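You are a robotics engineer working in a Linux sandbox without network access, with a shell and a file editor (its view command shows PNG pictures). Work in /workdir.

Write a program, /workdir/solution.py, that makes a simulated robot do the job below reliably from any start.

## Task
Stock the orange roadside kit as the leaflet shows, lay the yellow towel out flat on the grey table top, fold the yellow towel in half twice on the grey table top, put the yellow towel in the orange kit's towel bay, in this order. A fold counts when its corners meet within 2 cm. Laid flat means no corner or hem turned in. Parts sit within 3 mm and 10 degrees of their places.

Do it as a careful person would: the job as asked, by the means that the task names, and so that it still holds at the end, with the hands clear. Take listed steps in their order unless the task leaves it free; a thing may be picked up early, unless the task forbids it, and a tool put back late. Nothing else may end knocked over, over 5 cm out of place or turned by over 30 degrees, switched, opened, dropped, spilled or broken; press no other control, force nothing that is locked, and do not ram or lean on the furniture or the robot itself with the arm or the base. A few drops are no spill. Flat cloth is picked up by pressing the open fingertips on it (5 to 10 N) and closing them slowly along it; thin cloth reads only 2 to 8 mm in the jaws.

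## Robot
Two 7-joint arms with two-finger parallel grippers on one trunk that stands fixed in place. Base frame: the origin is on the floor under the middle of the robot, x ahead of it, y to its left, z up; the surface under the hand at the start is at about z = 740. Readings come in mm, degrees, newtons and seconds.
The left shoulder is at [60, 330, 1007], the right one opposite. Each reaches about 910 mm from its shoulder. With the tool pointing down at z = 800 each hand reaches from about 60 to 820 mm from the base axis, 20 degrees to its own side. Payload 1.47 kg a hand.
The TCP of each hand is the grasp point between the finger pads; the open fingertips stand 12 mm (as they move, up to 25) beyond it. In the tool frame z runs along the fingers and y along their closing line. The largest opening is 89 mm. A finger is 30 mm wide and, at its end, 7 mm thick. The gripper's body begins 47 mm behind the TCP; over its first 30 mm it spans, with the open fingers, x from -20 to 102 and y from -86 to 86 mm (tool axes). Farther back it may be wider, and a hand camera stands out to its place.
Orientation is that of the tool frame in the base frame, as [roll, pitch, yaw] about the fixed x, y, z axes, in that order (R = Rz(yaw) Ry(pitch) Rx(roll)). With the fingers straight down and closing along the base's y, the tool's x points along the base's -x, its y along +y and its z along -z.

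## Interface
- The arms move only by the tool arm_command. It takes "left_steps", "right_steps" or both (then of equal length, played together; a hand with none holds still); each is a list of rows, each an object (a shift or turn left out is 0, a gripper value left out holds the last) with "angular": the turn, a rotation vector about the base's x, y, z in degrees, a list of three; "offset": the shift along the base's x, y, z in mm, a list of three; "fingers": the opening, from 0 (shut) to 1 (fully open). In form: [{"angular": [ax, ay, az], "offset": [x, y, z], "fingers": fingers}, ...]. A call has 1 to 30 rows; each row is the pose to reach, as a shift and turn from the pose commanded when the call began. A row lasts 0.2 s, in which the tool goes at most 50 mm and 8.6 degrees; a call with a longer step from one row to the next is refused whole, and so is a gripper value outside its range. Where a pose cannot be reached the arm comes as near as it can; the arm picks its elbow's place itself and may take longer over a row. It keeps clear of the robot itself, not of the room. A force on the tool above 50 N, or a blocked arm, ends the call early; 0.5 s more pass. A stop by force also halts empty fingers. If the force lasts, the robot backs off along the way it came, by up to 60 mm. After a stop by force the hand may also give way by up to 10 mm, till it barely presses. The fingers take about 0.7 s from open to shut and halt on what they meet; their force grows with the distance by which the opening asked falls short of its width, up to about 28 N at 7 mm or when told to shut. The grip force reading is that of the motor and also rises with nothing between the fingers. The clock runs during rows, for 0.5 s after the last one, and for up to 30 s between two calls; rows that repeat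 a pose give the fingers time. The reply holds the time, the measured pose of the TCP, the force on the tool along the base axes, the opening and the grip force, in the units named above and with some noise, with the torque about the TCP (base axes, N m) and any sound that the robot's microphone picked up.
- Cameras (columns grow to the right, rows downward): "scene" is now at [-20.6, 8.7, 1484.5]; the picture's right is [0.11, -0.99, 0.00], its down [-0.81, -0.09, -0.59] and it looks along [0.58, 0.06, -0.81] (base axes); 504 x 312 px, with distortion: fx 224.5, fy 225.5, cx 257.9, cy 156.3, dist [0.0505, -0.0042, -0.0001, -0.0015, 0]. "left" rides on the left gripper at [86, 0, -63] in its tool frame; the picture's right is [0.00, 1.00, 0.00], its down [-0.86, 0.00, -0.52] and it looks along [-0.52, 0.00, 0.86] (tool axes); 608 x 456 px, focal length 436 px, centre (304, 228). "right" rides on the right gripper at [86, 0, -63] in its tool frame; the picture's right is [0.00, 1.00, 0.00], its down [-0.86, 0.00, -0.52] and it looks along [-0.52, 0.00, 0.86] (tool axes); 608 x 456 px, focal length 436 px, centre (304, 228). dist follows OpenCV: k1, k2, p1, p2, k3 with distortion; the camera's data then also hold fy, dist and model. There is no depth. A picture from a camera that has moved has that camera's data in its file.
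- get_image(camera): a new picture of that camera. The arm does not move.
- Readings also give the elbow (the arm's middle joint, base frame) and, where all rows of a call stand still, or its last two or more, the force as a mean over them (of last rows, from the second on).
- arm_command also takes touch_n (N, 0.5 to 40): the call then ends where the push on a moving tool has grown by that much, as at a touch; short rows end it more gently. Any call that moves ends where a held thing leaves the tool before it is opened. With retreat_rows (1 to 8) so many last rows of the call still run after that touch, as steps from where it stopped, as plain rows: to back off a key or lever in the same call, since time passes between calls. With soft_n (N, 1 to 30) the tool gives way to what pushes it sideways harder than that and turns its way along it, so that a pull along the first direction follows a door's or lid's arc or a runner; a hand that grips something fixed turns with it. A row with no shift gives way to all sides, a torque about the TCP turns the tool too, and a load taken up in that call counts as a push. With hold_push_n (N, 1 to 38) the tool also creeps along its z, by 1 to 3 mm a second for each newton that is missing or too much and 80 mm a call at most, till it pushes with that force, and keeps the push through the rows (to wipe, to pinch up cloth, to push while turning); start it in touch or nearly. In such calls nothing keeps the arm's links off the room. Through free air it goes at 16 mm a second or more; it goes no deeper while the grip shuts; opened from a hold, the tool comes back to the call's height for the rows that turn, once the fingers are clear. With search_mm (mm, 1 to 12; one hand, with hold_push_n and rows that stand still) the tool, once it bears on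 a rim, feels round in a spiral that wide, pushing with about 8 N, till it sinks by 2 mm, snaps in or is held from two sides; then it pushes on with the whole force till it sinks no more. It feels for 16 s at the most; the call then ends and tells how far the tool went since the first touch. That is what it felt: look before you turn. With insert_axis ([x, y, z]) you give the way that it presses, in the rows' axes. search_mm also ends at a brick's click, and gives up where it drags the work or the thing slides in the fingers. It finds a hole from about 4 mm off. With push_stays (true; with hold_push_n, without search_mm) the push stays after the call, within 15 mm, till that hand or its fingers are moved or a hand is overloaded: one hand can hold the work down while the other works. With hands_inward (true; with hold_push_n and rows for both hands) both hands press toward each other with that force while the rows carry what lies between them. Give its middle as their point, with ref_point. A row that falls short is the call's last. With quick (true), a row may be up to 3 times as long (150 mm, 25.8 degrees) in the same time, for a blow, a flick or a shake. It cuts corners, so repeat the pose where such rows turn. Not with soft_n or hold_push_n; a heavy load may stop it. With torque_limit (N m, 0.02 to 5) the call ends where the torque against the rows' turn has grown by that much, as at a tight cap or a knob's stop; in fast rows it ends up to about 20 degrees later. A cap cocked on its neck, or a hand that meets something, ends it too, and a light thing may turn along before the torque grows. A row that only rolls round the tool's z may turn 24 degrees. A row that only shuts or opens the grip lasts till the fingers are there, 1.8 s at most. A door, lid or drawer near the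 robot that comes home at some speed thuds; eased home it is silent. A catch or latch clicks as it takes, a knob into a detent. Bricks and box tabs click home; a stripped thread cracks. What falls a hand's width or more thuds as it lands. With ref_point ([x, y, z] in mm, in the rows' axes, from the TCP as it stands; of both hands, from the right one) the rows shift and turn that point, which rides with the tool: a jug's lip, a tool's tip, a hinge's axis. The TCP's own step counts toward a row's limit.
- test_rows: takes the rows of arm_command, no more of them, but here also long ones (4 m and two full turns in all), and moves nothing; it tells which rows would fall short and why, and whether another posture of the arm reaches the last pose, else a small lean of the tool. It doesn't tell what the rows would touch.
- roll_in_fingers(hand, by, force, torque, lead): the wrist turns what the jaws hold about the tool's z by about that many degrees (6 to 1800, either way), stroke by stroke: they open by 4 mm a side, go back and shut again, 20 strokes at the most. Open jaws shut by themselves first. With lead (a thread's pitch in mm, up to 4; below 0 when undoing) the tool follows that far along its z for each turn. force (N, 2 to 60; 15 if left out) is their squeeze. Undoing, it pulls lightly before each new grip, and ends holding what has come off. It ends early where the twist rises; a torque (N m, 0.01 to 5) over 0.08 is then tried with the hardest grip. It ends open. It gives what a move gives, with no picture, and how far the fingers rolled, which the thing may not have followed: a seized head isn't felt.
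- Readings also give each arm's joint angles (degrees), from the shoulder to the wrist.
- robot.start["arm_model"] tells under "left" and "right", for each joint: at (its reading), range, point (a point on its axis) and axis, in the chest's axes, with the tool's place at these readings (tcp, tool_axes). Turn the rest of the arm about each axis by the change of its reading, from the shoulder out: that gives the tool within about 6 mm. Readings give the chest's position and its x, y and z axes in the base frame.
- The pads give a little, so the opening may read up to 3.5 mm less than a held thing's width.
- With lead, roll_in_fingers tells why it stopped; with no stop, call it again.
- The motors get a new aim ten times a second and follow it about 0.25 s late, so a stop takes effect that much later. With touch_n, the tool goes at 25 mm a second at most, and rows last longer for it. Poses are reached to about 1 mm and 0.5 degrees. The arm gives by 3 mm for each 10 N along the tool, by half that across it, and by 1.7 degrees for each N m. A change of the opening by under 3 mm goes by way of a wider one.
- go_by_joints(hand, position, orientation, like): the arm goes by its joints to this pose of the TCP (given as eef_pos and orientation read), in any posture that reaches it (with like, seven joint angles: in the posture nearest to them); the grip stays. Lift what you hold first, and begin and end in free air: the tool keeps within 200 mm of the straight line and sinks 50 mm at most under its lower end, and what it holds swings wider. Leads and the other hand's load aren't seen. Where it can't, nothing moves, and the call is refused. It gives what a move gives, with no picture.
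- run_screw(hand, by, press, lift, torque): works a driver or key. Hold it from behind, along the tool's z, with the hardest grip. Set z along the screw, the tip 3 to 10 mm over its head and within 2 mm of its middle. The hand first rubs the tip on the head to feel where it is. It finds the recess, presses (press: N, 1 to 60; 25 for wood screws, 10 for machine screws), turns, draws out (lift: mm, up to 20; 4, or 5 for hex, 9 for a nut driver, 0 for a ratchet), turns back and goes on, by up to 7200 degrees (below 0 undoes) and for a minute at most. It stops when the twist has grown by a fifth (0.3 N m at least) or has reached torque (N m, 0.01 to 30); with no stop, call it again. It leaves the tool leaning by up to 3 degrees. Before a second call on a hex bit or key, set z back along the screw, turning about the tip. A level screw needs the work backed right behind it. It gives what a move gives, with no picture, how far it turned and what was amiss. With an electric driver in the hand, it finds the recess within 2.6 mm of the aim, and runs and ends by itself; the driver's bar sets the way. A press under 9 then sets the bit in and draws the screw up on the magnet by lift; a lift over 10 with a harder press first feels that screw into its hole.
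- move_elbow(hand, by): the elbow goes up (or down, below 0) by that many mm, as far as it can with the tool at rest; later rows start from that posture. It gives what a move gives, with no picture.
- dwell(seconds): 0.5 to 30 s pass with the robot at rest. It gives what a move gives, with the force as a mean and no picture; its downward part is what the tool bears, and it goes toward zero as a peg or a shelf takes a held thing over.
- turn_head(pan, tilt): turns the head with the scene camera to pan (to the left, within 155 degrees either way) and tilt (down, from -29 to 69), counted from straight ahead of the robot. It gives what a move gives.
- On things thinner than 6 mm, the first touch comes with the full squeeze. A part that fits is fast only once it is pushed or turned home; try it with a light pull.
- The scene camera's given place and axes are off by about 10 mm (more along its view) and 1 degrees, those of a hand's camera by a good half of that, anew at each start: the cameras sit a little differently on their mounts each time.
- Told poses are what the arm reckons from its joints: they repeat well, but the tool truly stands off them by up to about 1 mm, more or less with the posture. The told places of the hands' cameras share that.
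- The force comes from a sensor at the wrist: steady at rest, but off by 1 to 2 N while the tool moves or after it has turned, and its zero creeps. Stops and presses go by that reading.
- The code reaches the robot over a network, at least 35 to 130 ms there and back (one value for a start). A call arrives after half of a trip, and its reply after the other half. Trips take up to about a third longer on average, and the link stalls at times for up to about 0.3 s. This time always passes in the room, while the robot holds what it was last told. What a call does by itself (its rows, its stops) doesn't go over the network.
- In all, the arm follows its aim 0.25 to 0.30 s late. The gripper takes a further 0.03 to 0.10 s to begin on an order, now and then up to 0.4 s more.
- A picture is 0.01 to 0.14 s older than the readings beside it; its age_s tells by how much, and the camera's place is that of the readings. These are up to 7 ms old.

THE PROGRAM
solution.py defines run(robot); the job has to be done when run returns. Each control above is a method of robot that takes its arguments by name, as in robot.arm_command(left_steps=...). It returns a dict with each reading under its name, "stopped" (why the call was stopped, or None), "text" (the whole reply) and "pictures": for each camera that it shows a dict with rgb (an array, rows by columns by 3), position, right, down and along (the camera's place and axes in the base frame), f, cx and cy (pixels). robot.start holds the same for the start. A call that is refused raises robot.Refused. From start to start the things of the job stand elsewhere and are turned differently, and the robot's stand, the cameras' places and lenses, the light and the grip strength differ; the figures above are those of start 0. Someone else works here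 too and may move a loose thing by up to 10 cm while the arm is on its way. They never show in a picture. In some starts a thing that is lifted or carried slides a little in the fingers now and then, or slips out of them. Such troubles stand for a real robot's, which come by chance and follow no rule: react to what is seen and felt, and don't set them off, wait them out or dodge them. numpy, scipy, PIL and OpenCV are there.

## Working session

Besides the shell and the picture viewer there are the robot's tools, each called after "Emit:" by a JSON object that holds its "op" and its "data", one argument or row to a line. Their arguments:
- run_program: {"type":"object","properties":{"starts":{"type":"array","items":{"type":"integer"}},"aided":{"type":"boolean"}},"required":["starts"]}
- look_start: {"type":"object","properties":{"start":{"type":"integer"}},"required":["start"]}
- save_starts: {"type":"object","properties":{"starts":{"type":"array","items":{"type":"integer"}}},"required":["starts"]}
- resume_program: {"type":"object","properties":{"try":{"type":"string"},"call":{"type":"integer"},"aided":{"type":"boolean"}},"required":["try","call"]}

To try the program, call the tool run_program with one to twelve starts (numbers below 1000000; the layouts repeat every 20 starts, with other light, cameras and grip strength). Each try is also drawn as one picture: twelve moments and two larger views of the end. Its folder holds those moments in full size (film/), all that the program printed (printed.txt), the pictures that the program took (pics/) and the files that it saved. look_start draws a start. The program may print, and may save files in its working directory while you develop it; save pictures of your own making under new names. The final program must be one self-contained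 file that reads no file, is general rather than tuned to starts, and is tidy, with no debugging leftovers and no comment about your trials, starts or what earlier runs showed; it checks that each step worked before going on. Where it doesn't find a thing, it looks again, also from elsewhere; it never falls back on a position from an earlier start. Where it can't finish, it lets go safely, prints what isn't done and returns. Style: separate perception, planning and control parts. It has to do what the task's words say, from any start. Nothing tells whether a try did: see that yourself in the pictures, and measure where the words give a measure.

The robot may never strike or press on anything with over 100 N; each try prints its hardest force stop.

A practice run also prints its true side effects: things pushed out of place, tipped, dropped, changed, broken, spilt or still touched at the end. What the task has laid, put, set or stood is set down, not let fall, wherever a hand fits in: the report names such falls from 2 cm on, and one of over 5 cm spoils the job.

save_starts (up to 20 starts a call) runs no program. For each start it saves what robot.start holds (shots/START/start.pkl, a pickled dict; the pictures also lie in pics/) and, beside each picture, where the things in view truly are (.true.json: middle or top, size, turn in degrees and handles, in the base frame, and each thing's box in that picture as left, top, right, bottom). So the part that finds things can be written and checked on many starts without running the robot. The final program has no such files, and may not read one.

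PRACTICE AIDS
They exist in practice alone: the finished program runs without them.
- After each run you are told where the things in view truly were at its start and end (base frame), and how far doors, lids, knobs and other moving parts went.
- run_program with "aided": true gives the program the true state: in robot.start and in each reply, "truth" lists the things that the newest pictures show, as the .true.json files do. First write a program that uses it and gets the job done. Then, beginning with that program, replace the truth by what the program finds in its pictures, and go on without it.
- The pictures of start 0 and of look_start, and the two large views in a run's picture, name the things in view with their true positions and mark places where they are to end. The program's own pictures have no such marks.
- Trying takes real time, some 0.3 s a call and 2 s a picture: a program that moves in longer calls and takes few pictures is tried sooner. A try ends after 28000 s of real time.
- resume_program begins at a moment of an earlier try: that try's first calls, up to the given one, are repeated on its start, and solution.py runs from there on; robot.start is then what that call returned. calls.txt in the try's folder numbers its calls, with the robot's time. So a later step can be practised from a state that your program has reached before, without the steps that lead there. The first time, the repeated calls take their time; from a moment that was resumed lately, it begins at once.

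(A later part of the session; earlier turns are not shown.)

```bash
cd /workdir && cat src/i_towel.py src/f2_towelplan.py
```

```text
# =============================================================================
# Control: the towel
# =============================================================================

class Folder:
    """Spreads, folds and stows the towel."""

    def __init__(self, rig, bench):
        self.rig, self.bench = rig, replace(bench, towel=None)

    def look(self, hand, centre, yaw, tilt, distance, z=CLOTH_Z):
        self.rig.travel({hand: viewing(at_height(centre, TABLE_Z), yaw, tilt, distance)}, FULL_OPENING, rest=2)
        return find_towel(self.rig.picture(hand), z)

    def look_at_all(self, centre, distance=480.0, z=CLOTH_Z):
        """The whole outline, sought from other places if it is not where it was left."""
        self.rig.park("right")
        for _ in range(3):
            sheet = self.look("left", centre, 0, 31, distance, z)
            if sheet and sheet.whole:
                return sheet
            if not sheet:
                self.rig.park("left")
            seen = sheet or find_towel(self.rig.picture("scene"))
            centre, distance = seen.box.centre - [25, 0] if seen else self.bench.middle, 520.0
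        if not sheet:
            raise Trouble("the towel is not in sight")
        return sheet

    def hover(self, grips, opening):
        def above(height, apart=0.0):
            return {hand: leaned(hand, Pose(at_height(grip.spot + apart * SIDE[hand], self.bench.floor(grip.spot) + height),
                                            tool_axes(grip.yaw)), 5) for hand, grip in grips.items()}

        close = len(grips) == 2 and grips["left"].spot[1] - grips["right"].spot[1] < 200
        self.rig.travel(above(170, np.array([0.0, 110.0])) if close else above(130), opening)
        if close:
            self.rig.move(above(110))
        self.rig.move(above(tip_length(opening) + 10), speed=28, rest=3)
        self.rig.tare(grips)

    def press(self, hands, opening, push):
        """Set the fingertips down from just above the cloth, until both bear about the same."""
        rig = self.rig
        rig.glide({hand: rig.aim[hand].shifted(-8 * UP) for hand in hands})
        rig.fingers(hands, [opening] * 3, hold_push_n=rig.push_reading(hands, push))
        for _ in range(4):
            if all(abs(rig.rocking(hand)) < 0.06 and rig.force(hand)[2] > 0.6 * push for hand in hands):
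                break
            rig.bear(hands, opening, push, rows=2)

    def gather(self, hands, how):
        """Push up a ridge, clamp it and lift it a little; tells if all grips are good."""
        rig = self.rig
        self.press(hands, how.openings[0], PINCH_PUSH)
        for opening in how.openings[1:]:
            rig.bear(hands, opening, PINCH_PUSH)
        rig.fingers(hands, [0])
        rig.glide({hand: rig.aim[hand].shifted(17 * UP) for hand in hands}, speed=10)
        return all(how.widths[0] < rig.width(hand) < how.widths[1] for hand in hands)

    def pinch(self, grips, how):
        self.hover(grips, how.openings[0])
        return self.gather(grips, how)

    def pinch_strip(self, grips):
        """The left hand pinches the crease and draws it on, which arches both plies between the right fingertips."""
        rig, way = self.rig, at_height(along(grips["left"].yaw), 0)
        self.hover(grips, CREASE_PINCH.openings[0])
        rig.fingers(["right"], ARCH_PINCH.openings[:1])
        if not self.gather(["left"], CREASE_PINCH):
            return False
        depths = []
        for draw in ARCHING_DRAWS:
            rig.move({hand: rig.aim[hand].shifted(draw * way) for hand in HANDS}, speed=7)
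            depths.append(arch_depth(rig.picture("right"), Box(rig.aim["right"].p[:2], grips["right"].yaw)))
            if depths[-1] > ARCH_DEPTH or depths[-1] < max(depths):
                break
        return self.gather(["right"], ARCH_PINCH)

    def unpinch(self, hands, drift=(0.0, 0.0)):
        """Set a ridge down and spread it out with the fingertips, which meanwhile drift to one side."""
        rig = self.rig
        rig.glide({hand: Pose(at_height(rig.aim[hand].p, self.bench.floor(rig.aim[hand].p) + 36),
                              tool_axes(tool_yaw(rig.aim[hand].R))) for hand in hands}, speed=10, rest=3)
        rig.tare(hands)
        rig.glide({hand: rig.aim[hand].shifted(-7 * UP) for hand in hands})
        rig.fingers(hands, [10])
        rig.bear(hands, 10, 8, rows=2)
        for opening in (28, 46, 58):
            rig.bear(hands, opening, 8, drift=at_height(drift, 0) / 3)
        rig.glide({hand: leaned(hand, rig.aim[hand].raised(TABLE_Z + 140)) for hand in hands}, speed=25)

    def part_hands(self):
        aim = self.rig.aim
        self.rig.glide({hand: leaned(hand, aim[hand].shifted([0, 90 * SIDE[hand], 0]).raised(TABLE_Z + 180))
                        if aim[hand].p[2] < TABLE_Z + 180 else aim[hand] for hand in HANDS})

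    def release(self, hands, opening):
        """Open, and draw the fingers off the cloth along their own length, the hands parting a little."""
        rig = self.rig
        rig.fingers(hands, [opening])
        middle = np.mean([rig.aim[hand].p for hand in hands], axis=0)
        paths = {}
        for hand in hands:
            aim, outward = rig.aim[hand], unit(rig.aim[hand].p - middle)
            paths[hand] = [aim.shifted(8 * outward - 62 * aim.R[:, 2]),
                           Pose(at_height(aim.p + 25 * outward, TABLE_Z + 150), tool_axes(tool_yaw(aim.R)))]
        rig.glide({hand: [leaned(hand, pose, 5) for pose in path] for hand, path in paths.items()}, speed=22)

    def put_down(self):
        """Lower whatever cloth the hands hold onto the table and let go of it."""
        rig = self.rig
        holding = [hand for hand in HANDS if 0.6 < rig.width(hand) < 18]
        if len(holding) == 1:
            rig.park(OTHER[holding[0]])
        if holding:
            middle = np.mean([rig.pose(hand).p[:2] for hand in holding], axis=0)
            grips = {hand: Grip(rig.pose(hand).p[:2] - middle, tool_yaw(rig.pose(hand).R)) for hand in holding}
            height = max(rig.pose(holding[0]).p[2] - TABLE_Z, 120)
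            rig.glide(stroke(grips, self.bench.middle, 0, ((-80, height, 0), (30, 45, 0))), speed=25)
            self.release(holding, 50)

    def trail(self, sheet, lane):
        """Let the towel hang from one corner, and lay it down along a lane of the table."""
        hand, grip, _ = drawing_grips(by_free_corners(sheet), self.bench, []) or (None, None, None)
        if not hand:
            raise Trouble("no corner of the towel is within reach")
        self.rig.park(OTHER[hand])
        if self.pinch({hand: grip}, CORNER_PINCH):
            self.rig.move({hand: trailing_path(hand, grip, sheet, np.array([self.bench.middle[0], lane]))}, speed=18)
        self.unpinch([hand])

    def move_aside(self):
        """Take the towel off whatever it may cover."""
        sheet = self.look_at_all(self.bench.middle)
        self.trail(sheet, freest_lane(sheet, self.bench))

    def draw_out(self, hand, grip, goal):
        """Draw a corner out of a heap; gives from where to where."""
        self.rig.park(OTHER[hand])
        if not self.pinch({hand: grip}, CORNER_PINCH):
            return None
        self.rig.move(stroke({hand: goal}, 0.0, 0, ((0, 55, 0),)), speed=25)
        self.unpinch([hand])
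        return grip.spot, goal.spot

    def relay(self, sheet, grips, turn_over):
        """Hang the towel from two grips, draw it taut, and trail it onto the table; gives where the grips end."""
        rig, middle = self.rig, self.bench.middle
        if not self.pinch(grips, CORNER_PINCH):
            self.unpinch(HANDS)
            return grip_frame(grips).centre
        way = 180.0 * ((grip_frame(grips).local(sheet.outline.mean(axis=0))[0] > 0) != turn_over)
        rig.move(hanging_path(grips, middle, way), speed=30, rest=2)
        slack = 340 - norm(rig.aim["left"].p - rig.aim["right"].p)
        rig.glide({hand: rig.aim[hand].shifted([0, SIDE[hand] * slack / 2, 0]) for hand in HANDS}, speed=4, touch_n=2.0)
        if min(rig.width(hand) for hand in HANDS) < 0.6:
            raise Trouble("the towel slipped out of a hand")
        taut = abreast(in_frame(grips, grip_frame(grips)), norm(rig.aim["left"].p - rig.aim["right"].p) - 5)
        rig.move(stroke(taut, middle, way, LAY), speed=25)
        self.unpinch(HANDS, along(way) * 36)
        return middle + along(way) * LAY[-1][0]

    def wipe(self, hand, grips, last):
        """Stroke along a hem with light fingertips while the other hand holds its far end down."""
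        rig = self.rig
        self.hover(grips, WIPE_OPENING)
        self.press([OTHER[hand]], WIPE_OPENING, 12)
        self.press([hand], WIPE_OPENING, WIPE_PUSH)
        rig.shift(hand, at_height(last - grips[hand].spot, 0), speed=7, hold_push_n=rig.push_reading([hand], WIPE_PUSH))
        rig.glide({hand: leaned(hand, rig.aim[hand].raised(TABLE_Z + 130)) for hand in HANDS}, speed=25)
        self.part_hands()

    def smooth(self, sheet):
        """Wipe out the flaws of an open towel for as long as that helps; gives the towel as it then lies."""
        wiped = np.full(4, math.inf)
        while lies_open(sheet):
            plans = {index: wiping_grips(sheet, index, axis, self.bench) for index, axis in sheet.flaws.items()}
            index = next((index for index in plans if plans[index] and sheet.gaps[index] < wiped[index] - 5), None)
            if index is None:
                break
            wiped[index] = sheet.gaps[index]
            self.wipe(*plans[index])
            sheet = self.look_at_all(self.bench.middle)
        return sheet

    def spread(self):
        """Hang and lay the towel until it is flat; it is turned over where a flap may be tucked under."""
        tried, turn_over, drawn = [], True, None
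        for _ in range(12):
            sheet = self.smooth(self.look_at_all(self.bench.middle))
            if lies_flat(sheet):
                return sheet
            turn_over = turn_over or lies_open(sheet)
            score, grips = spreading_grips(sheet if tried else by_free_corners(sheet), self.bench, tried[-2:], drawn)
            drawing = drawing_grips(sheet, self.bench, tried[-2:])
            if seeming_folds(sheet) == 2:
                self.trail(sheet, self.bench.middle[1])
            elif drawing and (not grips or (sheet.share < 0.45 and score < 100 and not drawn)):
                tried, turn_over, drawn = tried + [drawing[1].spot], True, self.draw_out(*drawing)
            elif grips:
                tried = tried[-1:] * (sheet.share < 0.45) + [self.relay(sheet, grips, turn_over)]
                turn_over, drawn = False, None
            else:
                raise Trouble("no corner of the towel is within reach")
            self.part_hands()
        raise Trouble("the towel does not lie flat")

    def take(self, sheet, folds, plan_grips, pinch):
        """Pinch a towel that lies tidily with so many folds; gives it as last seen, and the grips."""
        for _ in range(4):
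            grips = plan_grips(sheet.box)
            if not all(can_pinch(hand, grip, self.bench) for hand, grip in grips.items()):
                raise Trouble("the towel lies where it cannot be pinched")
            if pinch(grips):
                return sheet, grips
            self.unpinch(grips)
            self.part_hands()
            sheet = self.look_at_all(sheet.box.centre)
            if not (lies_folded(sheet, folds) if folds else lies_flat(sheet)):
                raise Trouble("a pinch has rumpled the towel")
        raise Trouble("the towel could not be pinched")

    def fold(self, sheet, folds):
        """Pinch both ends of the middle line, lift until the halves hang together, and lay them down."""
        rig = self.rig
        plan_grips, pinch, plan_path = {1: (first_fold_grips, functools.partial(self.pinch, how=HEM_PINCH), first_fold_path),
                                        2: (second_fold_grips, self.pinch_strip, second_fold_path)}[folds]
        sheet, grips = self.take(sheet, folds - 1, plan_grips, pinch)
        paths = plan_path(in_frame(grips, sheet.box), self.bench)
        rig.move({hand: [rig.aim[hand].raised(path[0].p[2]), path[0]] for hand, path in paths.items()}, speed=25, rest=2)
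        rig.move({hand: path[1:] for hand, path in paths.items()}, speed=20)
        self.release(HANDS, 22)
        self.part_hands()
        sheet = self.look_at_all(np.mean([pose.p for path in paths.values() for pose in path[-3:]], axis=0), 430)
        if not lies_folded(sheet, folds):
            raise Trouble("the corners of a fold do not meet")
        return sheet

    def stow(self, sheet):
        """Scoop up the last crease and draw the towel over the rim into its bay."""
        bay = self.bench.bay
        self.take(sheet, 2, scoop_grip, functools.partial(self.pinch, how=CREASE_SCOOP))
        self.rig.move(stroke({"left": Grip(np.zeros(2), bay.yaw)}, bay.apply([-6, 0]), bay.yaw + 90, STOW), speed=20)
        self.release(["left"], 22)
        sheet = self.look_at_all(bay.centre, 380, CLOTH_Z + 6)
        if not lies_folded(sheet, 2) or max(outside_by(bay.corners, point) for point in sheet.outline) > 3:
            raise Trouble("the towel does not lie folded in its bay")


# =============================================================================
# Planning: the towel
# =============================================================================

@dataclass(frozen=True)
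class Pinch:
    """The openings through which pressed fingertips gather cloth, and the widths of a good grip."""
    openings: tuple
    widths: tuple


@dataclass(frozen=True)
class Grip:
    spot: np.ndarray
    yaw: float


CORNER_PINCH = Pinch((52, 39, 26, 13), (1.3, 18.0))
HEM_PINCH = Pinch((50, 37, 25, 12), (1.4, 3.6))
CREASE_PINCH = Pinch((48, 36, 24, 12), (2.5, 9.0))
ARCH_PINCH = Pinch((33, 23, 13), (4.1, 9.0))
CREASE_SCOOP = Pinch((44, 33, 22, 12), (2.2, 12.0))
PINCH_PUSH, WIPE_PUSH, WIPE_OPENING = 10.0, 3.0, 12.0
ARCHING_DRAWS, ARCH_DEPTH = (13, 7, 7, 7), 7.7

# A stroke is a list of (way along the table, height of the TCP above it, lean of the wrist along the way).
LAY = ((-150, 290, 0), (-120, 258, 0), (-70, 238, 0), (40, 115, 0), (96, 50, 0), (86, 34, 0), (104, 34, 0))
FIRST_FOLD = ((-120, 170, 0), (-95, 140, 0), (-40, 122, 0), (65, 33, 35))
SECOND_FOLD = ((-240, 180, 0), (-225, 150, 0), (-150, 122, 12), (-95, 90, 30), (-48, 55, 42), (0, 32, 42))
TRAIL = ((-110, 440, 0), (-110, 380, 0), (100, 34, 0))
STOW = ((-170, 60, 30), (-60, 60, 30), (66, 40, 30))


def stroke(grips, origin, way, points, slack=25.0, splay=0.0):
    """Hand poses for a stroke; the grips give each hand's offset from the line and its yaw, `splay` parts the wrists."""
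    return {hand: [leaned(hand, Pose(at_height(origin + grip.spot + along(way) * run, TABLE_Z + height),
                                     turn(at_height(along(way + 90) * lean, 0)) @ tool_axes(grip.yaw, -splay * lean)), slack)
                   for run, height, lean in points]
            for hand, grip in grips.items()}


def hanging_path(grips, middle, way):
    """Hand poses that lift two grips and swing them side by side, to where a laying stroke begins."""
    frame, hang = grip_frame(grips), middle + along(way) * LAY[0][0]
    paths = {hand: [] for hand in grips}
    for share, height in ((0, 110), (0.33, 220), (0.67, 300), (1, 335)):
        stage = Box(frame.centre + (hang - frame.centre) * share, frame.yaw * (1 - share))
        for hand, grip in in_frame(grips, frame).items():
            pose = Pose(at_height(stage.apply(grip.spot), TABLE_Z + height), tool_axes(stage.yaw + grip.yaw))
            paths[hand].append(leaned(hand, pose))
    return paths


def freest_lane(sheet, bench):
    """The y at which the table between the board and the tray is freest of the towel and of the parts."""
    taken = np.r_[sheet.outline[:, 1], bench.tray.corners[:, 1], [part.centre[1] for part in bench.parts]]
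    return max(np.arange(bench.board.centre[1], bench.tray.corners[:, 1].min(), 10),
               key=lambda y: min(np.abs(taken - y).min(), 70) - abs(y - bench.middle[1]) / 12)


def trailing_path(hand, grip, sheet, middle):
    """Hand poses that lift the whole towel by one grip, and trail it down across a spot."""
    lift = stroke({hand: Grip(sheet.box.centre, grip.yaw)}, 0.0, 0, ((0, 200, 0), (0, TRAIL[0][1], 0)))
    return lift[hand] + stroke({hand: Grip(middle, 0)}, 0.0, 0, TRAIL)[hand]


def first_fold_path(grips, bench):
    return stroke(grips, bench.middle, 0, FIRST_FOLD)


def second_fold_path(grips, bench):
    """The hands are too close to lean for reach, so the stroke runs where both arms reach all of it."""
    def ease(paths):
        arms = [posture(hand, pose) for hand in HANDS for pose in paths[hand]]
        return min(min(arm.slack, 4 * (172 - abs(arm.roll)), 45) for arm in arms) - paths["left"][-1].p[1] / 10

    ends = itertools.product(bench.front + np.array([120, 100]),
                             np.arange(bench.board.corners[:, 1].max() + 170, bench.tray.corners[:, 1].min(), 5))
    return max((stroke(grips, np.array(end), 90, SECOND_FOLD, -math.inf, 0.14) for end in ends), key=ease)


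def abreast(grips, span):
    return {hand: Grip(np.array([0.0, SIDE[hand] * span / 2]), grip.yaw) for hand, grip in grips.items()}


def in_frame(grips, box):
    return {hand: Grip(box.local(grip.spot), grip.yaw - box.yaw) for hand, grip in grips.items()}


def apart(grips):
    return cv2.intersectConvexConvex(*(footprint(grip.spot, grip.yaw) for grip in grips.values()))[0] == 0


def can_pinch(hand, grip, bench, opening=52.0):
    pose = Pose(at_height(grip.spot, TABLE_Z + 25), tool_axes(grip.yaw))
    tips = Box(grip.spot, grip.yaw, np.array([36.0, opening + 20])).corners
    return (posture(hand, pose).slack > 6 and abs(wrist_roll(hand, grip.spot, grip.yaw)) < 165
            and np.ptp(bench.floor(tips)) < 1 and tips[:, 0].min() > bench.front - 8
            and clearance(pose, hand_boxes(opening), bench.obstacles()) > 5)


def can_hang(grips, bench):
    """Whether the wrists can roll far enough to bring the hands side by side."""
    for (hand, grip), run in itertools.product(grips.items(), (-150, 150)):
        swing = wrap(azimuth(hand, bench.middle + [run, 120 * SIDE[hand]]) - azimuth(hand, grip.spot))
        if abs(wrist_roll(hand, grip.spot, grip.yaw) - grip_frame(grips).yaw - swing) > 168:
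            return False
    return True


def corner_grips(corner, body):
    """Both ways to pinch a corner: along the edge that runs with `body` if it is square, else along its middle."""
    if 62 < corner.angle < 118 and corner.runs.min() > 35:
        side = along(heading(corner.inward) + 45 * np.sign(across(corner.inward) @ body))
        spot = corner.tip + side * 36 + across(side) * 18 * np.sign(across(side) @ corner.inward)
        spot = spot + corner.inward * (corner.bluntness - 20 if 20 < corner.bluntness < 99 else 0)
    else:
        side = body if angle_between(corner.inward, body) < 40 else corner.inward
        spot = corner.tip + corner.inward * 12 + side * 22
    return [Grip(spot, wrap(heading(side) + way)) for way in (90, -90)]


def hem_likeness(sheet, right, left, drawn):
    """How much two corners look like the ends of one hem, with the cloth on one side of them.

    A hem trails behind a corner that has just been `drawn` from one spot to another.
    """
    length, line = norm(left.tip - right.tip), unit(left.tip - right.tip)
    beside = (sheet.outline - right.tip) @ across(line)
    score = np.interp(length, (0, 255, 280, 308, 330), (0, 65, 100, 100, 30)) - 0.6 * min(beside.max(), -beside.min())
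    for corner, toward in ((right, line), (left, -line)):
        astray = min(angle_between(edge, toward) for edge in corner.edges)
        score += np.clip(corner.merit, -15, 80) * np.interp(astray, (12, 35), (1.0, 0.5))
        if drawn and norm(corner.tip - drawn[1]) < 65:
            score += np.interp(angle_between(toward, drawn[0] - drawn[1]), (22, 52), (100, 25))
    return score


def spreading_grips(sheet, bench, tried, drawn):
    """The pair of grips that promises to open the towel most; a pair round a middle already `tried` counts for less."""
    choices = []
    for right, left in itertools.permutations(sheet.corners, 2):
        line = unit(left.tip - right.tip)
        skew = abs(wrap(heading(line) - 90))
        if skew > 100:
            continue
        body = across(line) * np.sign((sheet.outline.mean(axis=0) - right.tip) @ across(line))
        likeness = hem_likeness(sheet, right, left, drawn) - 0.1 * skew
        for pair in itertools.product(corner_grips(left, body), corner_grips(right, body)):
            grips = dict(zip(HANDS, pair))
            repeats = sum(norm(grip_frame(grips).centre - middle) < 45 for middle in tried)
            awkward = sum(max(abs(wrist_roll(hand, grip.spot, grip.yaw)) - 135, 0) / 3
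                          - 3 * SIDE[hand] * along(grip.yaw) @ line for hand, grip in grips.items())
            choices.append((likeness - 35 * repeats - awkward, grips))
    for score, grips in sorted(choices, key=lambda choice: -choice[0]):
        if apart(grips) and can_hang(grips, bench) and all(can_pinch(hand, grip, bench) for hand, grip in grips.items()):
            return score, grips
    return -math.inf, None


def drawing_grips(sheet, bench, tried):
    """For a heap: a hand, its grip on the best corner, and that grip drawn out to a corner of the work space."""
    choices = []
    for corner, hand in itertools.product(sheet.corners, HANDS):
        outward = min((50 * SIDE[hand], 130 * SIDE[hand]), key=lambda way: corner.inward @ along(way))
        swing = wrap(outward - heading(-corner.inward))
        for grip in corner_grips(corner, corner.edges[0]) + corner_grips(corner, corner.edges[1]):
            goal = Grip(Box(bench.middle + along(outward) * 210, swing).apply(grip.spot - corner.tip), grip.yaw + swing)
            if can_pinch(hand, grip, bench) and can_pinch(hand, goal, bench):
                repeats = sum(norm(grip.spot - spot) < 45 for spot in tried)
                awkward = abs(swing) / 4 + abs(wrap(grip.yaw - 90 * SIDE[hand])) / 30
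                gain = norm(goal.spot - sheet.box.centre) - norm(grip.spot - sheet.box.centre)
                choices.append((corner.merit + min(gain, 60) - 35 * repeats - awkward, hand, grip, goal))
    return max(choices, key=lambda choice: choice[0])[1:] if choices else None


def wiping_grips(sheet, index, axis, bench):
    """The hand that wipes along a hem into a corner, both hands' first grips, and the wiper's last spot."""
    tip, gap = sheet.box.corners[index], sheet.gaps[index]
    inward = (-np.sign(sheet.box.local(tip))[:, None] * sheet.box.axes)[[axis, 1 - axis]]
    first, last, hold = tip + np.array([(1.5 * gap + 48, 14 + gap / 3), (11, 13), (262, 24)]) @ inward
    leftward = np.array([0, 1] if axis else [np.sign(tip[1]), 0])
    wiper = "left" if (first - hold) @ leftward > 0 else "right"
    way = heading(inward[0])
    for yaw in sorted((way + 90, way - 90), key=lambda yaw: abs(wrap(yaw))) + [way + 180]:
        for hold_yaw in (way, way + 90, way - 90):
            grips = {wiper: Grip(first, yaw), OTHER[wiper]: Grip(hold, hold_yaw)}
            if (apart(grips) and can_pinch(wiper, Grip(last, yaw), bench, WIPE_OPENING)
                    and all(can_pinch(hand, grip, bench, WIPE_OPENING) for hand, grip in grips.items())):
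                return wiper, grips, last
    return None


def grip_frame(grips):
    """The frame whose y runs from the right grip to the left one."""
    right, left = grips["right"].spot, grips["left"].spot
    return Box((right + left) / 2, wrap(heading(left - right) - 90))


def first_fold_grips(box):
    return {hand: Grip(box.apply([0, SIDE[hand] * (box.size[1] / 2 - 16)]), box.yaw + 90 * SIDE[hand]) for hand in HANDS}


def second_fold_grips(box):
    """Left on the crease and right on the hems, as near together as the backs of the hands allow."""
    near = 20 - box.size[0] / 2
    return {"left": Grip(box.apply([near + 125, 0]), box.yaw), "right": Grip(box.apply([near, 0]), box.yaw + 180)}


def scoop_grip(box):
    """One finger on the folded towel, the other on the table beyond its crease."""
    return {"left": Grip(box.apply([0, box.size[1] / 2 - 6]), box.yaw)}
```

```bash
cd /workdir && cat src/d1_towelsee.py src/d2_bench.py src/f0_bench.py
```

```text
# =============================================================================
# Perception: the towel
# =============================================================================

CLOTH_Z = TABLE_Z + 2
TOWEL_SIDE = 294.0


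@dataclass
class Corner:
    """Where two edges of an outline meet or would meet: their directions, straight runs and the cloth's shortfall."""
    tip: np.ndarray
    edges: np.ndarray
    runs: np.ndarray
    bluntness: float
    roughness: float = 0.0

    @property
    def angle(self):
        return angle_between(*self.edges)

    @property
    def inward(self):
        return unit(self.edges.sum(axis=0))

    @property
    def merit(self):
        """Above zero for what looks like one of the cloth's own corners, lying flat."""
        return (min(self.runs.min(), 80) - 2 * abs(self.angle - 92) - min(4 * self.bluntness, 8 + self.bluntness / 2)
                - 25 * self.roughness)


@dataclass
class Sheet:
    """The towel as it lies: its outline, whether all of that was seen, and the box that fits its sides."""
    outline: np.ndarray
    whole: bool
    corners: list
    box: Box

    @property
    def share(self):
        return cv2.contourArea(np.float32(self.outline)) / TOWEL_SIDE ** 2

    @property
    def overhang(self):
        return max(outside_by(self.box.corners, point) for point in self.outline)

    @property
    def dent(self):
        hull = cv2.convexHull(np.float32(self.outline))[:, 0]
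        return -min(outside_by(hull, point) for point in self.outline)

    @property
    def gaps(self):
        """How far the cloth stays away from each corner of its box."""
        return np.array([outside_by(self.outline, corner) for corner in self.box.corners])

    @property
    def tips(self):
        """Where the hems would meet near each corner of the box."""
        tips = []
        for xy, gap in zip(self.box.corners, self.gaps):
            offsets = np.abs(Box(xy, self.box.yaw).local(self.outline))
            ring = np.abs(np.hypot(*offsets.T) - 1.6 * gap - 40) < 27
            sides = [self.outline[ring & (offsets.argmax(axis=1) == axis)] for axis in (0, 1)]
            tip = crossing(*map(fit_line, sides)) if min(map(len, sides)) > 4 else xy
            tips.append(tip if norm(tip - xy) < 2 * gap + 5 else xy)
        return np.array(tips)

    @property
    def flaws(self):
        """Corners that are turned in or end a pleated hem, each with the box's axis along which to wipe."""
        tips, gaps = self.tips, self.gaps
        flaws = {k: 1 for k in range(4) if outside_by(self.outline, tips[k]) > 10}
        for k, ends in enumerate(((0, 1), (1, 2), (2, 3), (3, 0))):
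            if norm(tips[ends[0]] - tips[ends[1]]) < TOWEL_SIDE - 16:
                flaws[max(ends, key=gaps.item)] = k % 2
        return flaws


def towel_mask(view):
    yellow = (view.yellow > 0.52) & (view.red > -0.05) & (view.red < 0.36) & view.clear
    yellow = cv2.morphologyEx(np.uint8(yellow), cv2.MORPH_CLOSE, np.ones((5, 5), np.uint8))
    return ndimage.binary_fill_holes(yellow)


def fit_line(points):
    """A point on the line through the points, and its direction from first to last."""
    middle = points.mean(axis=0)
    direction = np.linalg.svd(points - middle, full_matrices=False)[2][0]
    return middle, direction * np.sign(direction @ (points[-1] - points[0]) + 1e-9)


def crossing(line, other):
    (p, u), (q, v) = line, other
    return p + u * ((q - p) @ across(v)) / (u @ across(v) + 1e-9)


def straight_run(points):
    length = 6
    while length < len(points):
        chord = across(unit(points[length] - points[0]))
        if np.abs((points[:length] - points[0]) @ chord).max() > 1.2 + 0.05 * length:
            break
        length += 1
    return 2.0 * (length + 2)


def corner_between(outline, first, last, span):
    """The corner of the edges that leave an outline's samples `first` and `last`, judged from `span` samples."""
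    steps = np.arange(3, min(170, len(outline) // 2))
    sides = [outline[(first - steps) % len(outline)], outline[(last + steps) % len(outline)]]
    lines = [fit_line(side[:span]) for side in sides]
    tip = crossing(*lines)
    return Corner(tip, np.array([line[1] for line in lines]), np.array([straight_run(side) for side in sides]),
                  abs(outside_by(outline, tip)))


def sharp_corners(outline):
    back, ahead = np.roll(outline, 9, axis=0) - outline, np.roll(outline, -9, axis=0) - outline
    sharpness = (back * ahead).sum(axis=1) / (np.linalg.norm(back, axis=1) * np.linalg.norm(ahead, axis=1) + 1e-9)
    for i in np.flatnonzero((sharpness == ndimage.maximum_filter1d(sharpness, 15, mode="wrap")) & (sharpness > -0.75)):
        if outside_by(outline, outline[i] + (back[i] + ahead[i]) / 2) < 0:
            corner = corner_between(outline, i, i, 12)
            yield corner if corner.bluntness < 4 else replace(corner, tip=outline[i], bluntness=8.0)


def cut_corners(outline):
    """Square corners that are cut short by a dog-ear."""
    vertices = cv2.approxPolyDP(np.float32(outline), 4.5, True)[:, 0]
    ends = sorted(np.linalg.norm(outline - vertex, axis=1).argmin() for vertex in vertices)
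    edges = [(a, b) for a, b in zip(ends, ends[1:] + ends[:1]) if norm(outline[a] - outline[b]) > 55]
    for (_, first), (last, _) in itertools.permutations(edges, 2):
        if 0 < (last - first) % len(outline) < 60:
            corner = corner_between(outline, first, last, 36)
            if corner.merit > 25 and 4 < outside_by(outline, corner.tip) < 50:
                yield corner


def find_corners(outline):
    corners = []
    for corner in sorted([*sharp_corners(outline), *cut_corners(outline)], key=lambda corner: -corner.merit):
        if all(norm(corner.tip - other.tip) > 15 + 1.8 * other.bluntness for other in corners):
            corners.append(corner)
    return corners


def fit_box(outline):
    """The box through the middle stretches of an outline's four sides."""
    yaw = wrap(cv2.minAreaRect(np.float32(outline))[2], 90)
    for _ in range(3):
        axes = np.array([along(yaw), along(yaw + 90)])
        local = outline @ axes.T
        size = np.ptp(local, axis=0)
        scaled = 2 * (local - local.min(axis=0)) / size - 1
        limits, slants = np.zeros((2, 2)), []
        for k, (end, sign) in itertools.product((0, 1), enumerate((-1, 1))):
            side = local[(np.abs(scaled[:, 1 - k]) < 0.7) & (sign * scaled[:, k] > 0)]
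            if len(side) < 8:
                limits[k, end] = sign * (sign * local[:, k]).max()
                continue
            limits[k, end] = np.median(side[:, k])
            slants.append(((2 * k - 1) * np.polyfit(side[:, 1 - k], side[:, k], 1)[0], size[1 - k] ** 2))
        box = Box(limits.mean(axis=1) @ axes, yaw, limits[:, 1] - limits[:, 0])
        if slants:
            slopes, weights = zip(*slants)
            yaw += float(np.clip(math.degrees(np.average(slopes, weights=weights)), -3, 3))
    return box


def roughness(view, shading, corner):
    """From 0 to 1: how plainly hems or wrinkles show inside a corner."""
    steps = np.dstack(np.meshgrid(*[np.arange(8, 90, 1.5)] * 2))
    points = np.dstack([corner.tip + steps @ corner.edges, np.full(steps.shape[:2], CLOTH_Z)])
    slopes = cv2.remap(shading, np.float32(view.project(points)), None, cv2.INTER_LINEAR)
    return float(np.interp(np.percentile(slopes, 97.5), (0.008, 0.022), (0, 1)))


def find_towel(view, z=CLOTH_Z):
    mask = np.uint8(towel_mask(view))
    contours, _ = cv2.findContours(mask, cv2.RETR_EXTERNAL, cv2.CHAIN_APPROX_NONE)
    if not contours:
        return None
    pixels = ndimage.gaussian_filter1d(np.float64(max(contours, key=cv2.contourArea)[:, 0]), 1.0, axis=0, mode="wrap")
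    outline = resample(view.on_plane(pixels, z)[:, :2])
    if len(outline) < 100 or cv2.contourArea(np.float32(outline)) < 3000:
        return None
    margin = cv2.erode(np.uint8(view.clear), np.ones((7, 7), np.uint8), borderValue=0)
    whole = bool(margin[tuple(np.int32(pixels).T[::-1])].all())
    shading = (ndimage.gaussian_gradient_magnitude(np.log(np.float32(view.rgb[..., :2]).mean(axis=2) + 8), 2.0)
               * cv2.erode(mask, np.ones((15, 15), np.uint8)))
    corners = [replace(corner, roughness=roughness(view, shading, corner)) for corner in find_corners(outline)
               if view.shows([at_height(corner.tip + 12 * along(way), z) for way in range(0, 360, 45)]).all()]
    return Sheet(outline, whole, corners, fit_box(outline))


def arch_depth(view, frame):
    """How deep a notch an arch makes in the outline of a hem that runs across just ahead of a frame's origin."""
    ahead, aside = np.arange(2, 50, 0.5), np.arange(-45, 45.1, 0.5)
    points = frame.apply(np.dstack(np.meshgrid(ahead, aside)))
    pixels = view.project(np.dstack([points, np.full(points.shape[:2], CLOTH_Z)]))
    yellow = cv2.remap(np.float32(view.yellow), np.float32(pixels), None, cv2.INTER_LINEAR)
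    cloth = yellow > np.percentile(yellow, (25, 88)).mean()
    hem = ndimage.median_filter((cloth * ahead).max(axis=1), 7)
    notch = np.minimum(np.maximum.accumulate(hem), np.maximum.accumulate(hem[::-1])[::-1]) - hem
    return float(notch[np.abs(aside) < 10].max())


def lies_open(sheet):
    return sheet.share > 0.88 and sheet.box.size.min() > TOWEL_SIDE - 14 and sheet.gaps.max() < 45


def lies_flat(sheet):
    return sheet.share > 0.955 and sheet.box.size.min() > TOWEL_SIDE - 10 and sheet.dent < 13 and not sheet.flaws


def seeming_folds(sheet):
    """How many times a towel seems to be folded, however untidily."""
    return next((folds for folds in (1, 2) if sheet.share < 0.6 / folds
                 and np.abs(sheet.box.size - TOWEL_SIDE / np.array([2, folds])).max() < 30), 0)


def by_free_corners(sheet):
    """The sheet without those corners of its outline that the folds have made."""
    folds = seeming_folds(sheet)
    free = [corner for corner in sheet.corners if (sheet.box.local(corner.tip)[:folds] < -30).all()]
    return replace(sheet, corners=free or sheet.corners)


def lies_folded(sheet, folds):
    """A ply that is short on one side sticks out on the other, so a tight outline means that the corners meet."""
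    excess = sheet.box.size - TOWEL_SIDE / np.array([2, folds])
    overhang, gap = {1: (8, 14), 2: (4.1, 9)}[folds]
    return -10 < excess.min() and excess.max() < 7 and sheet.overhang < overhang and sheet.gaps.max() < gap


# =============================================================================
# Perception: the whole table
# =============================================================================

HEAP_HEIGHT = 56.0


@dataclass
class Bench:
    """What stands where on the table."""
    tray: Box
    board: Box
    leaflet: Box
    towel: Sheet = None
    parts: list = field(default_factory=list)

    @property
    def bay(self):
        return Box(self.tray.apply(BAY_MIDDLE), self.tray.yaw, BAY_SIZE)

    @property
    def front(self):
        """How near to the robot things may lie."""
        return self.tray.corners[:, 0].min() - 25

    @property
    def middle(self):
        """The middle of the free table between the tray and the board, with room for the hands before the leaflet."""
        back = self.leaflet.apply([(0, -170), (0, 170)])[:, 0].min()
        return np.array([np.clip(back - 205, *self.tray.centre[0] + np.array([-50, -20])),
                         (self.tray.corners[:, 1].min() + self.board.corners[:, 1].max()) / 2])

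    def floor(self, points):
        height = np.full(np.shape(points)[:-1], TABLE_Z)
        inner = replace(self.tray, size=TRAY_SIZE - 14)
        for box, z in ((self.board, BOARD_Z), (self.tray, RIM_Z), (inner, FOAM_Z), (self.bay, BAY_Z)):
            height = np.where((np.abs(box.local(points)) < box.size / 2 + 1).all(axis=-1), z, height)
        return height

    def open_places(self):
        """Everywhere that a loose part can lie in plain view."""
        places = grid_over(Box(self.middle + [90, -20], 0, np.array([640.0, 1160.0])), 5)
        ahead, aside = self.leaflet.local(places).T
        places = places[(ahead < -8) | (np.abs(aside) > LEAFLET_SIZE[1] / 2 + 8)]
        places = places[places[:, 0] > self.front - 35]
        for part in self.parts:
            places = places[np.linalg.norm(places - part.centre[:2], axis=1) > part.kind.radius + 8]
        return places[[outside_by(self.towel.outline, place) > 6 for place in places]] if self.towel else places

    def leaflet_points(self):
        face = grid_over(Box(np.array([LEAFLET_SIZE[0] / 2, 0]), 0, LEAFLET_SIZE), 22)
        run, rise = np.outer(along(LEAFLET_SLOPE), face[:, 0])
        points = np.column_stack([self.leaflet.apply(np.column_stack([run, face[:, 1]])), TABLE_Z + rise])
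        edges = points[np.abs(face[:, 1]) > LEAFLET_SIZE[1] / 2 - 1]
        return np.vstack([points, *(edges - np.outer(edges[:, 2] - TABLE_Z, UP) * share for share in np.arange(1, 9) / 8)])

    def towel_points(self):
        places = np.vstack([grid_over(self.towel.box, 16), self.towel.outline[::6]]) if self.towel else []
        insets = [-outside_by(self.towel.outline, place) for place in places]
        return np.reshape([at_height(place, TABLE_Z + min(10 + 2 * inset, HEAP_HEIGHT))
                           for place, inset in zip(places, insets) if inset > -1], (-1, 3))

    def obstacles(self, but=None):
        """Points on everything that stands up from the floor."""
        return np.vstack([self.leaflet_points, self.towel_points, *(part.surface() for part in self.parts if part is not but)])


def read_bench(rough, close, wide):
    """The bench with all parts that each hand's close and wide views show, and the holes that are still empty."""
    sheets = filter(None, (find_towel(view) for hand in HANDS for view in wide[hand][:3]))
    bench = Bench(find_pattern(TRAY_RIM, close["left"], rough.tray, 50, 8),
                  find_pattern(BOARD, wide["right"][:3], rough.board, 50, 8),
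                  find_pattern(LEAFLET, wide["left"][3:5], rough.leaflet, 60, 8) or rough.leaflet,
                  max(sheets, key=lambda sheet: (sheet.whole, -sheet.share if sheet.whole else sheet.share), default=None))
    if not bench.tray or not bench.board:
        return None, None
    empty = [hole for hole in HOLES if not is_filled(hole, bench.tray, close["left"])]
    if empty:
        bench.tray = find_pattern(pattern_of(empty), close["left"], bench.tray, 6, 0) or bench.tray
    bench.parts = [seated_part(hole, bench.tray) for hole in HOLES if hole not in empty]
    views = [view for hand in HANDS for view in wide[hand] + close[hand]]
    for view, points in itertools.product(views, [bench.leaflet_points] + [part.surface() for part in bench.parts]):
        view.hide(points)
    bench.parts += find_parts([hole.name for hole in empty], views, bench.open_places(), bench.floor)
    return bench, empty


# =============================================================================
# Planning: room for the hands
# =============================================================================

TRUNK_FRONT = 128.0


def hand_boxes(opening):
    """The hand as boxes in the tool frame, each by its lowest and its highest corner."""
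    tip, half = tip_length(opening), opening / 2
    finger = [((-15, half, tip - 18), (15, half + 7, tip)), ((-15, half, tip - 42), (15, half + 15, tip - 18)),
              ((-18, half, -47), (18, half + 28, tip - 42))]
    mirrored = [((x0, -y1, z0), (x1, -y0, z1)) for (x0, y0, z0), (x1, y1, z1) in finger]
    links = 57 + opening / 3
    body = [((-20, -links, -92), (20, links, tip - 62)), ((-66, -57, -170), (55, 57, -77)),
            ((55, -22, -77), (102, 22, -47)), ((55, -22, -108), (120, 22, -60)), ((-55, -55, -310), (55, 55, -170))]
    return np.array(finger + mirrored + body, float)


def corners_of(boxes):
    return np.vstack([boxes[:, ends, [0, 1, 2]] for ends in itertools.product((0, 1), repeat=3)])


def within_reach(hand, pose, roll=152.0):
    arm = posture(hand, pose)
    return (arm.slack > 10 and arm.span > 118 and 15 < arm.bend < 150 and abs(arm.roll) < roll
            and pose.apply(corners_of(hand_boxes(FULL_OPENING)))[:, 0].min() > TRUNK_FRONT
            and SIDE[hand] * pose.p[1] > -270)


def way_between(hand, start, goal):
    """Poses along a straight move, with the wrist rolling the way round that it will take."""
    rolls = [wrist_roll(hand, pose.p, tool_yaw(pose.R)) + azimuth(hand, pose.p) for pose in (start, goal)]
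    yaw = rolls[1] - rolls[0]
    lean = rotvec_of(turn(-UP * yaw) @ goal.R @ start.R.T)
    count = int(max(norm(goal.p - start.p) / 20, abs(yaw) / 12, 1))
    return [Pose(start.p + (goal.p - start.p) * t, turn(UP * yaw * t) @ turn(lean * t) @ start.R)
            for t in np.linspace(0, 1, count + 1)]


def headroom(pose, boxes, bench):
    """How high boxes that ride with the tool are above the floor."""
    corners = pose.apply(corners_of(boxes))
    return float((corners[:, 2] - bench.floor(corners)).min())


def clearance(pose, boxes, obstacles):
    """How far boxes that ride with the tool are from the nearest obstacle."""
    points = pose.local(obstacles)
    points = points[((points > boxes[:, 0].min(axis=0) - 30) & (points < boxes[:, 1].max(axis=0) + 30)).all(axis=1), None]
    gaps = np.maximum(np.maximum(boxes[:, 0] - points, points - boxes[:, 1]), 0)
    return math.sqrt((gaps ** 2).sum(axis=2).min(initial=900))


def route(bench, hand, start, goal, boxes, obstacles):
    """Poses from above one pose to above another, as low as the things on the way allow."""
    poses = way_between(hand, start, goal)
    heights = np.array([next((z for z in pose.p[2] + np.arange(0, 320, 8) if headroom(pose.raised(z), boxes, bench) > 14
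                              and clearance(pose.raised(z), boxes, obstacles) > 14), pose.p[2] + 320) for pose in poses])
    steps = np.abs(np.subtract.outer(*[np.arange(len(poses))] * 2))
    heights = (heights - 14 * np.maximum(steps - 1, 0)).max(axis=1)
    return [leaned(hand, pose.raised(z), 5) for pose, z in zip(poses, heights)]
```

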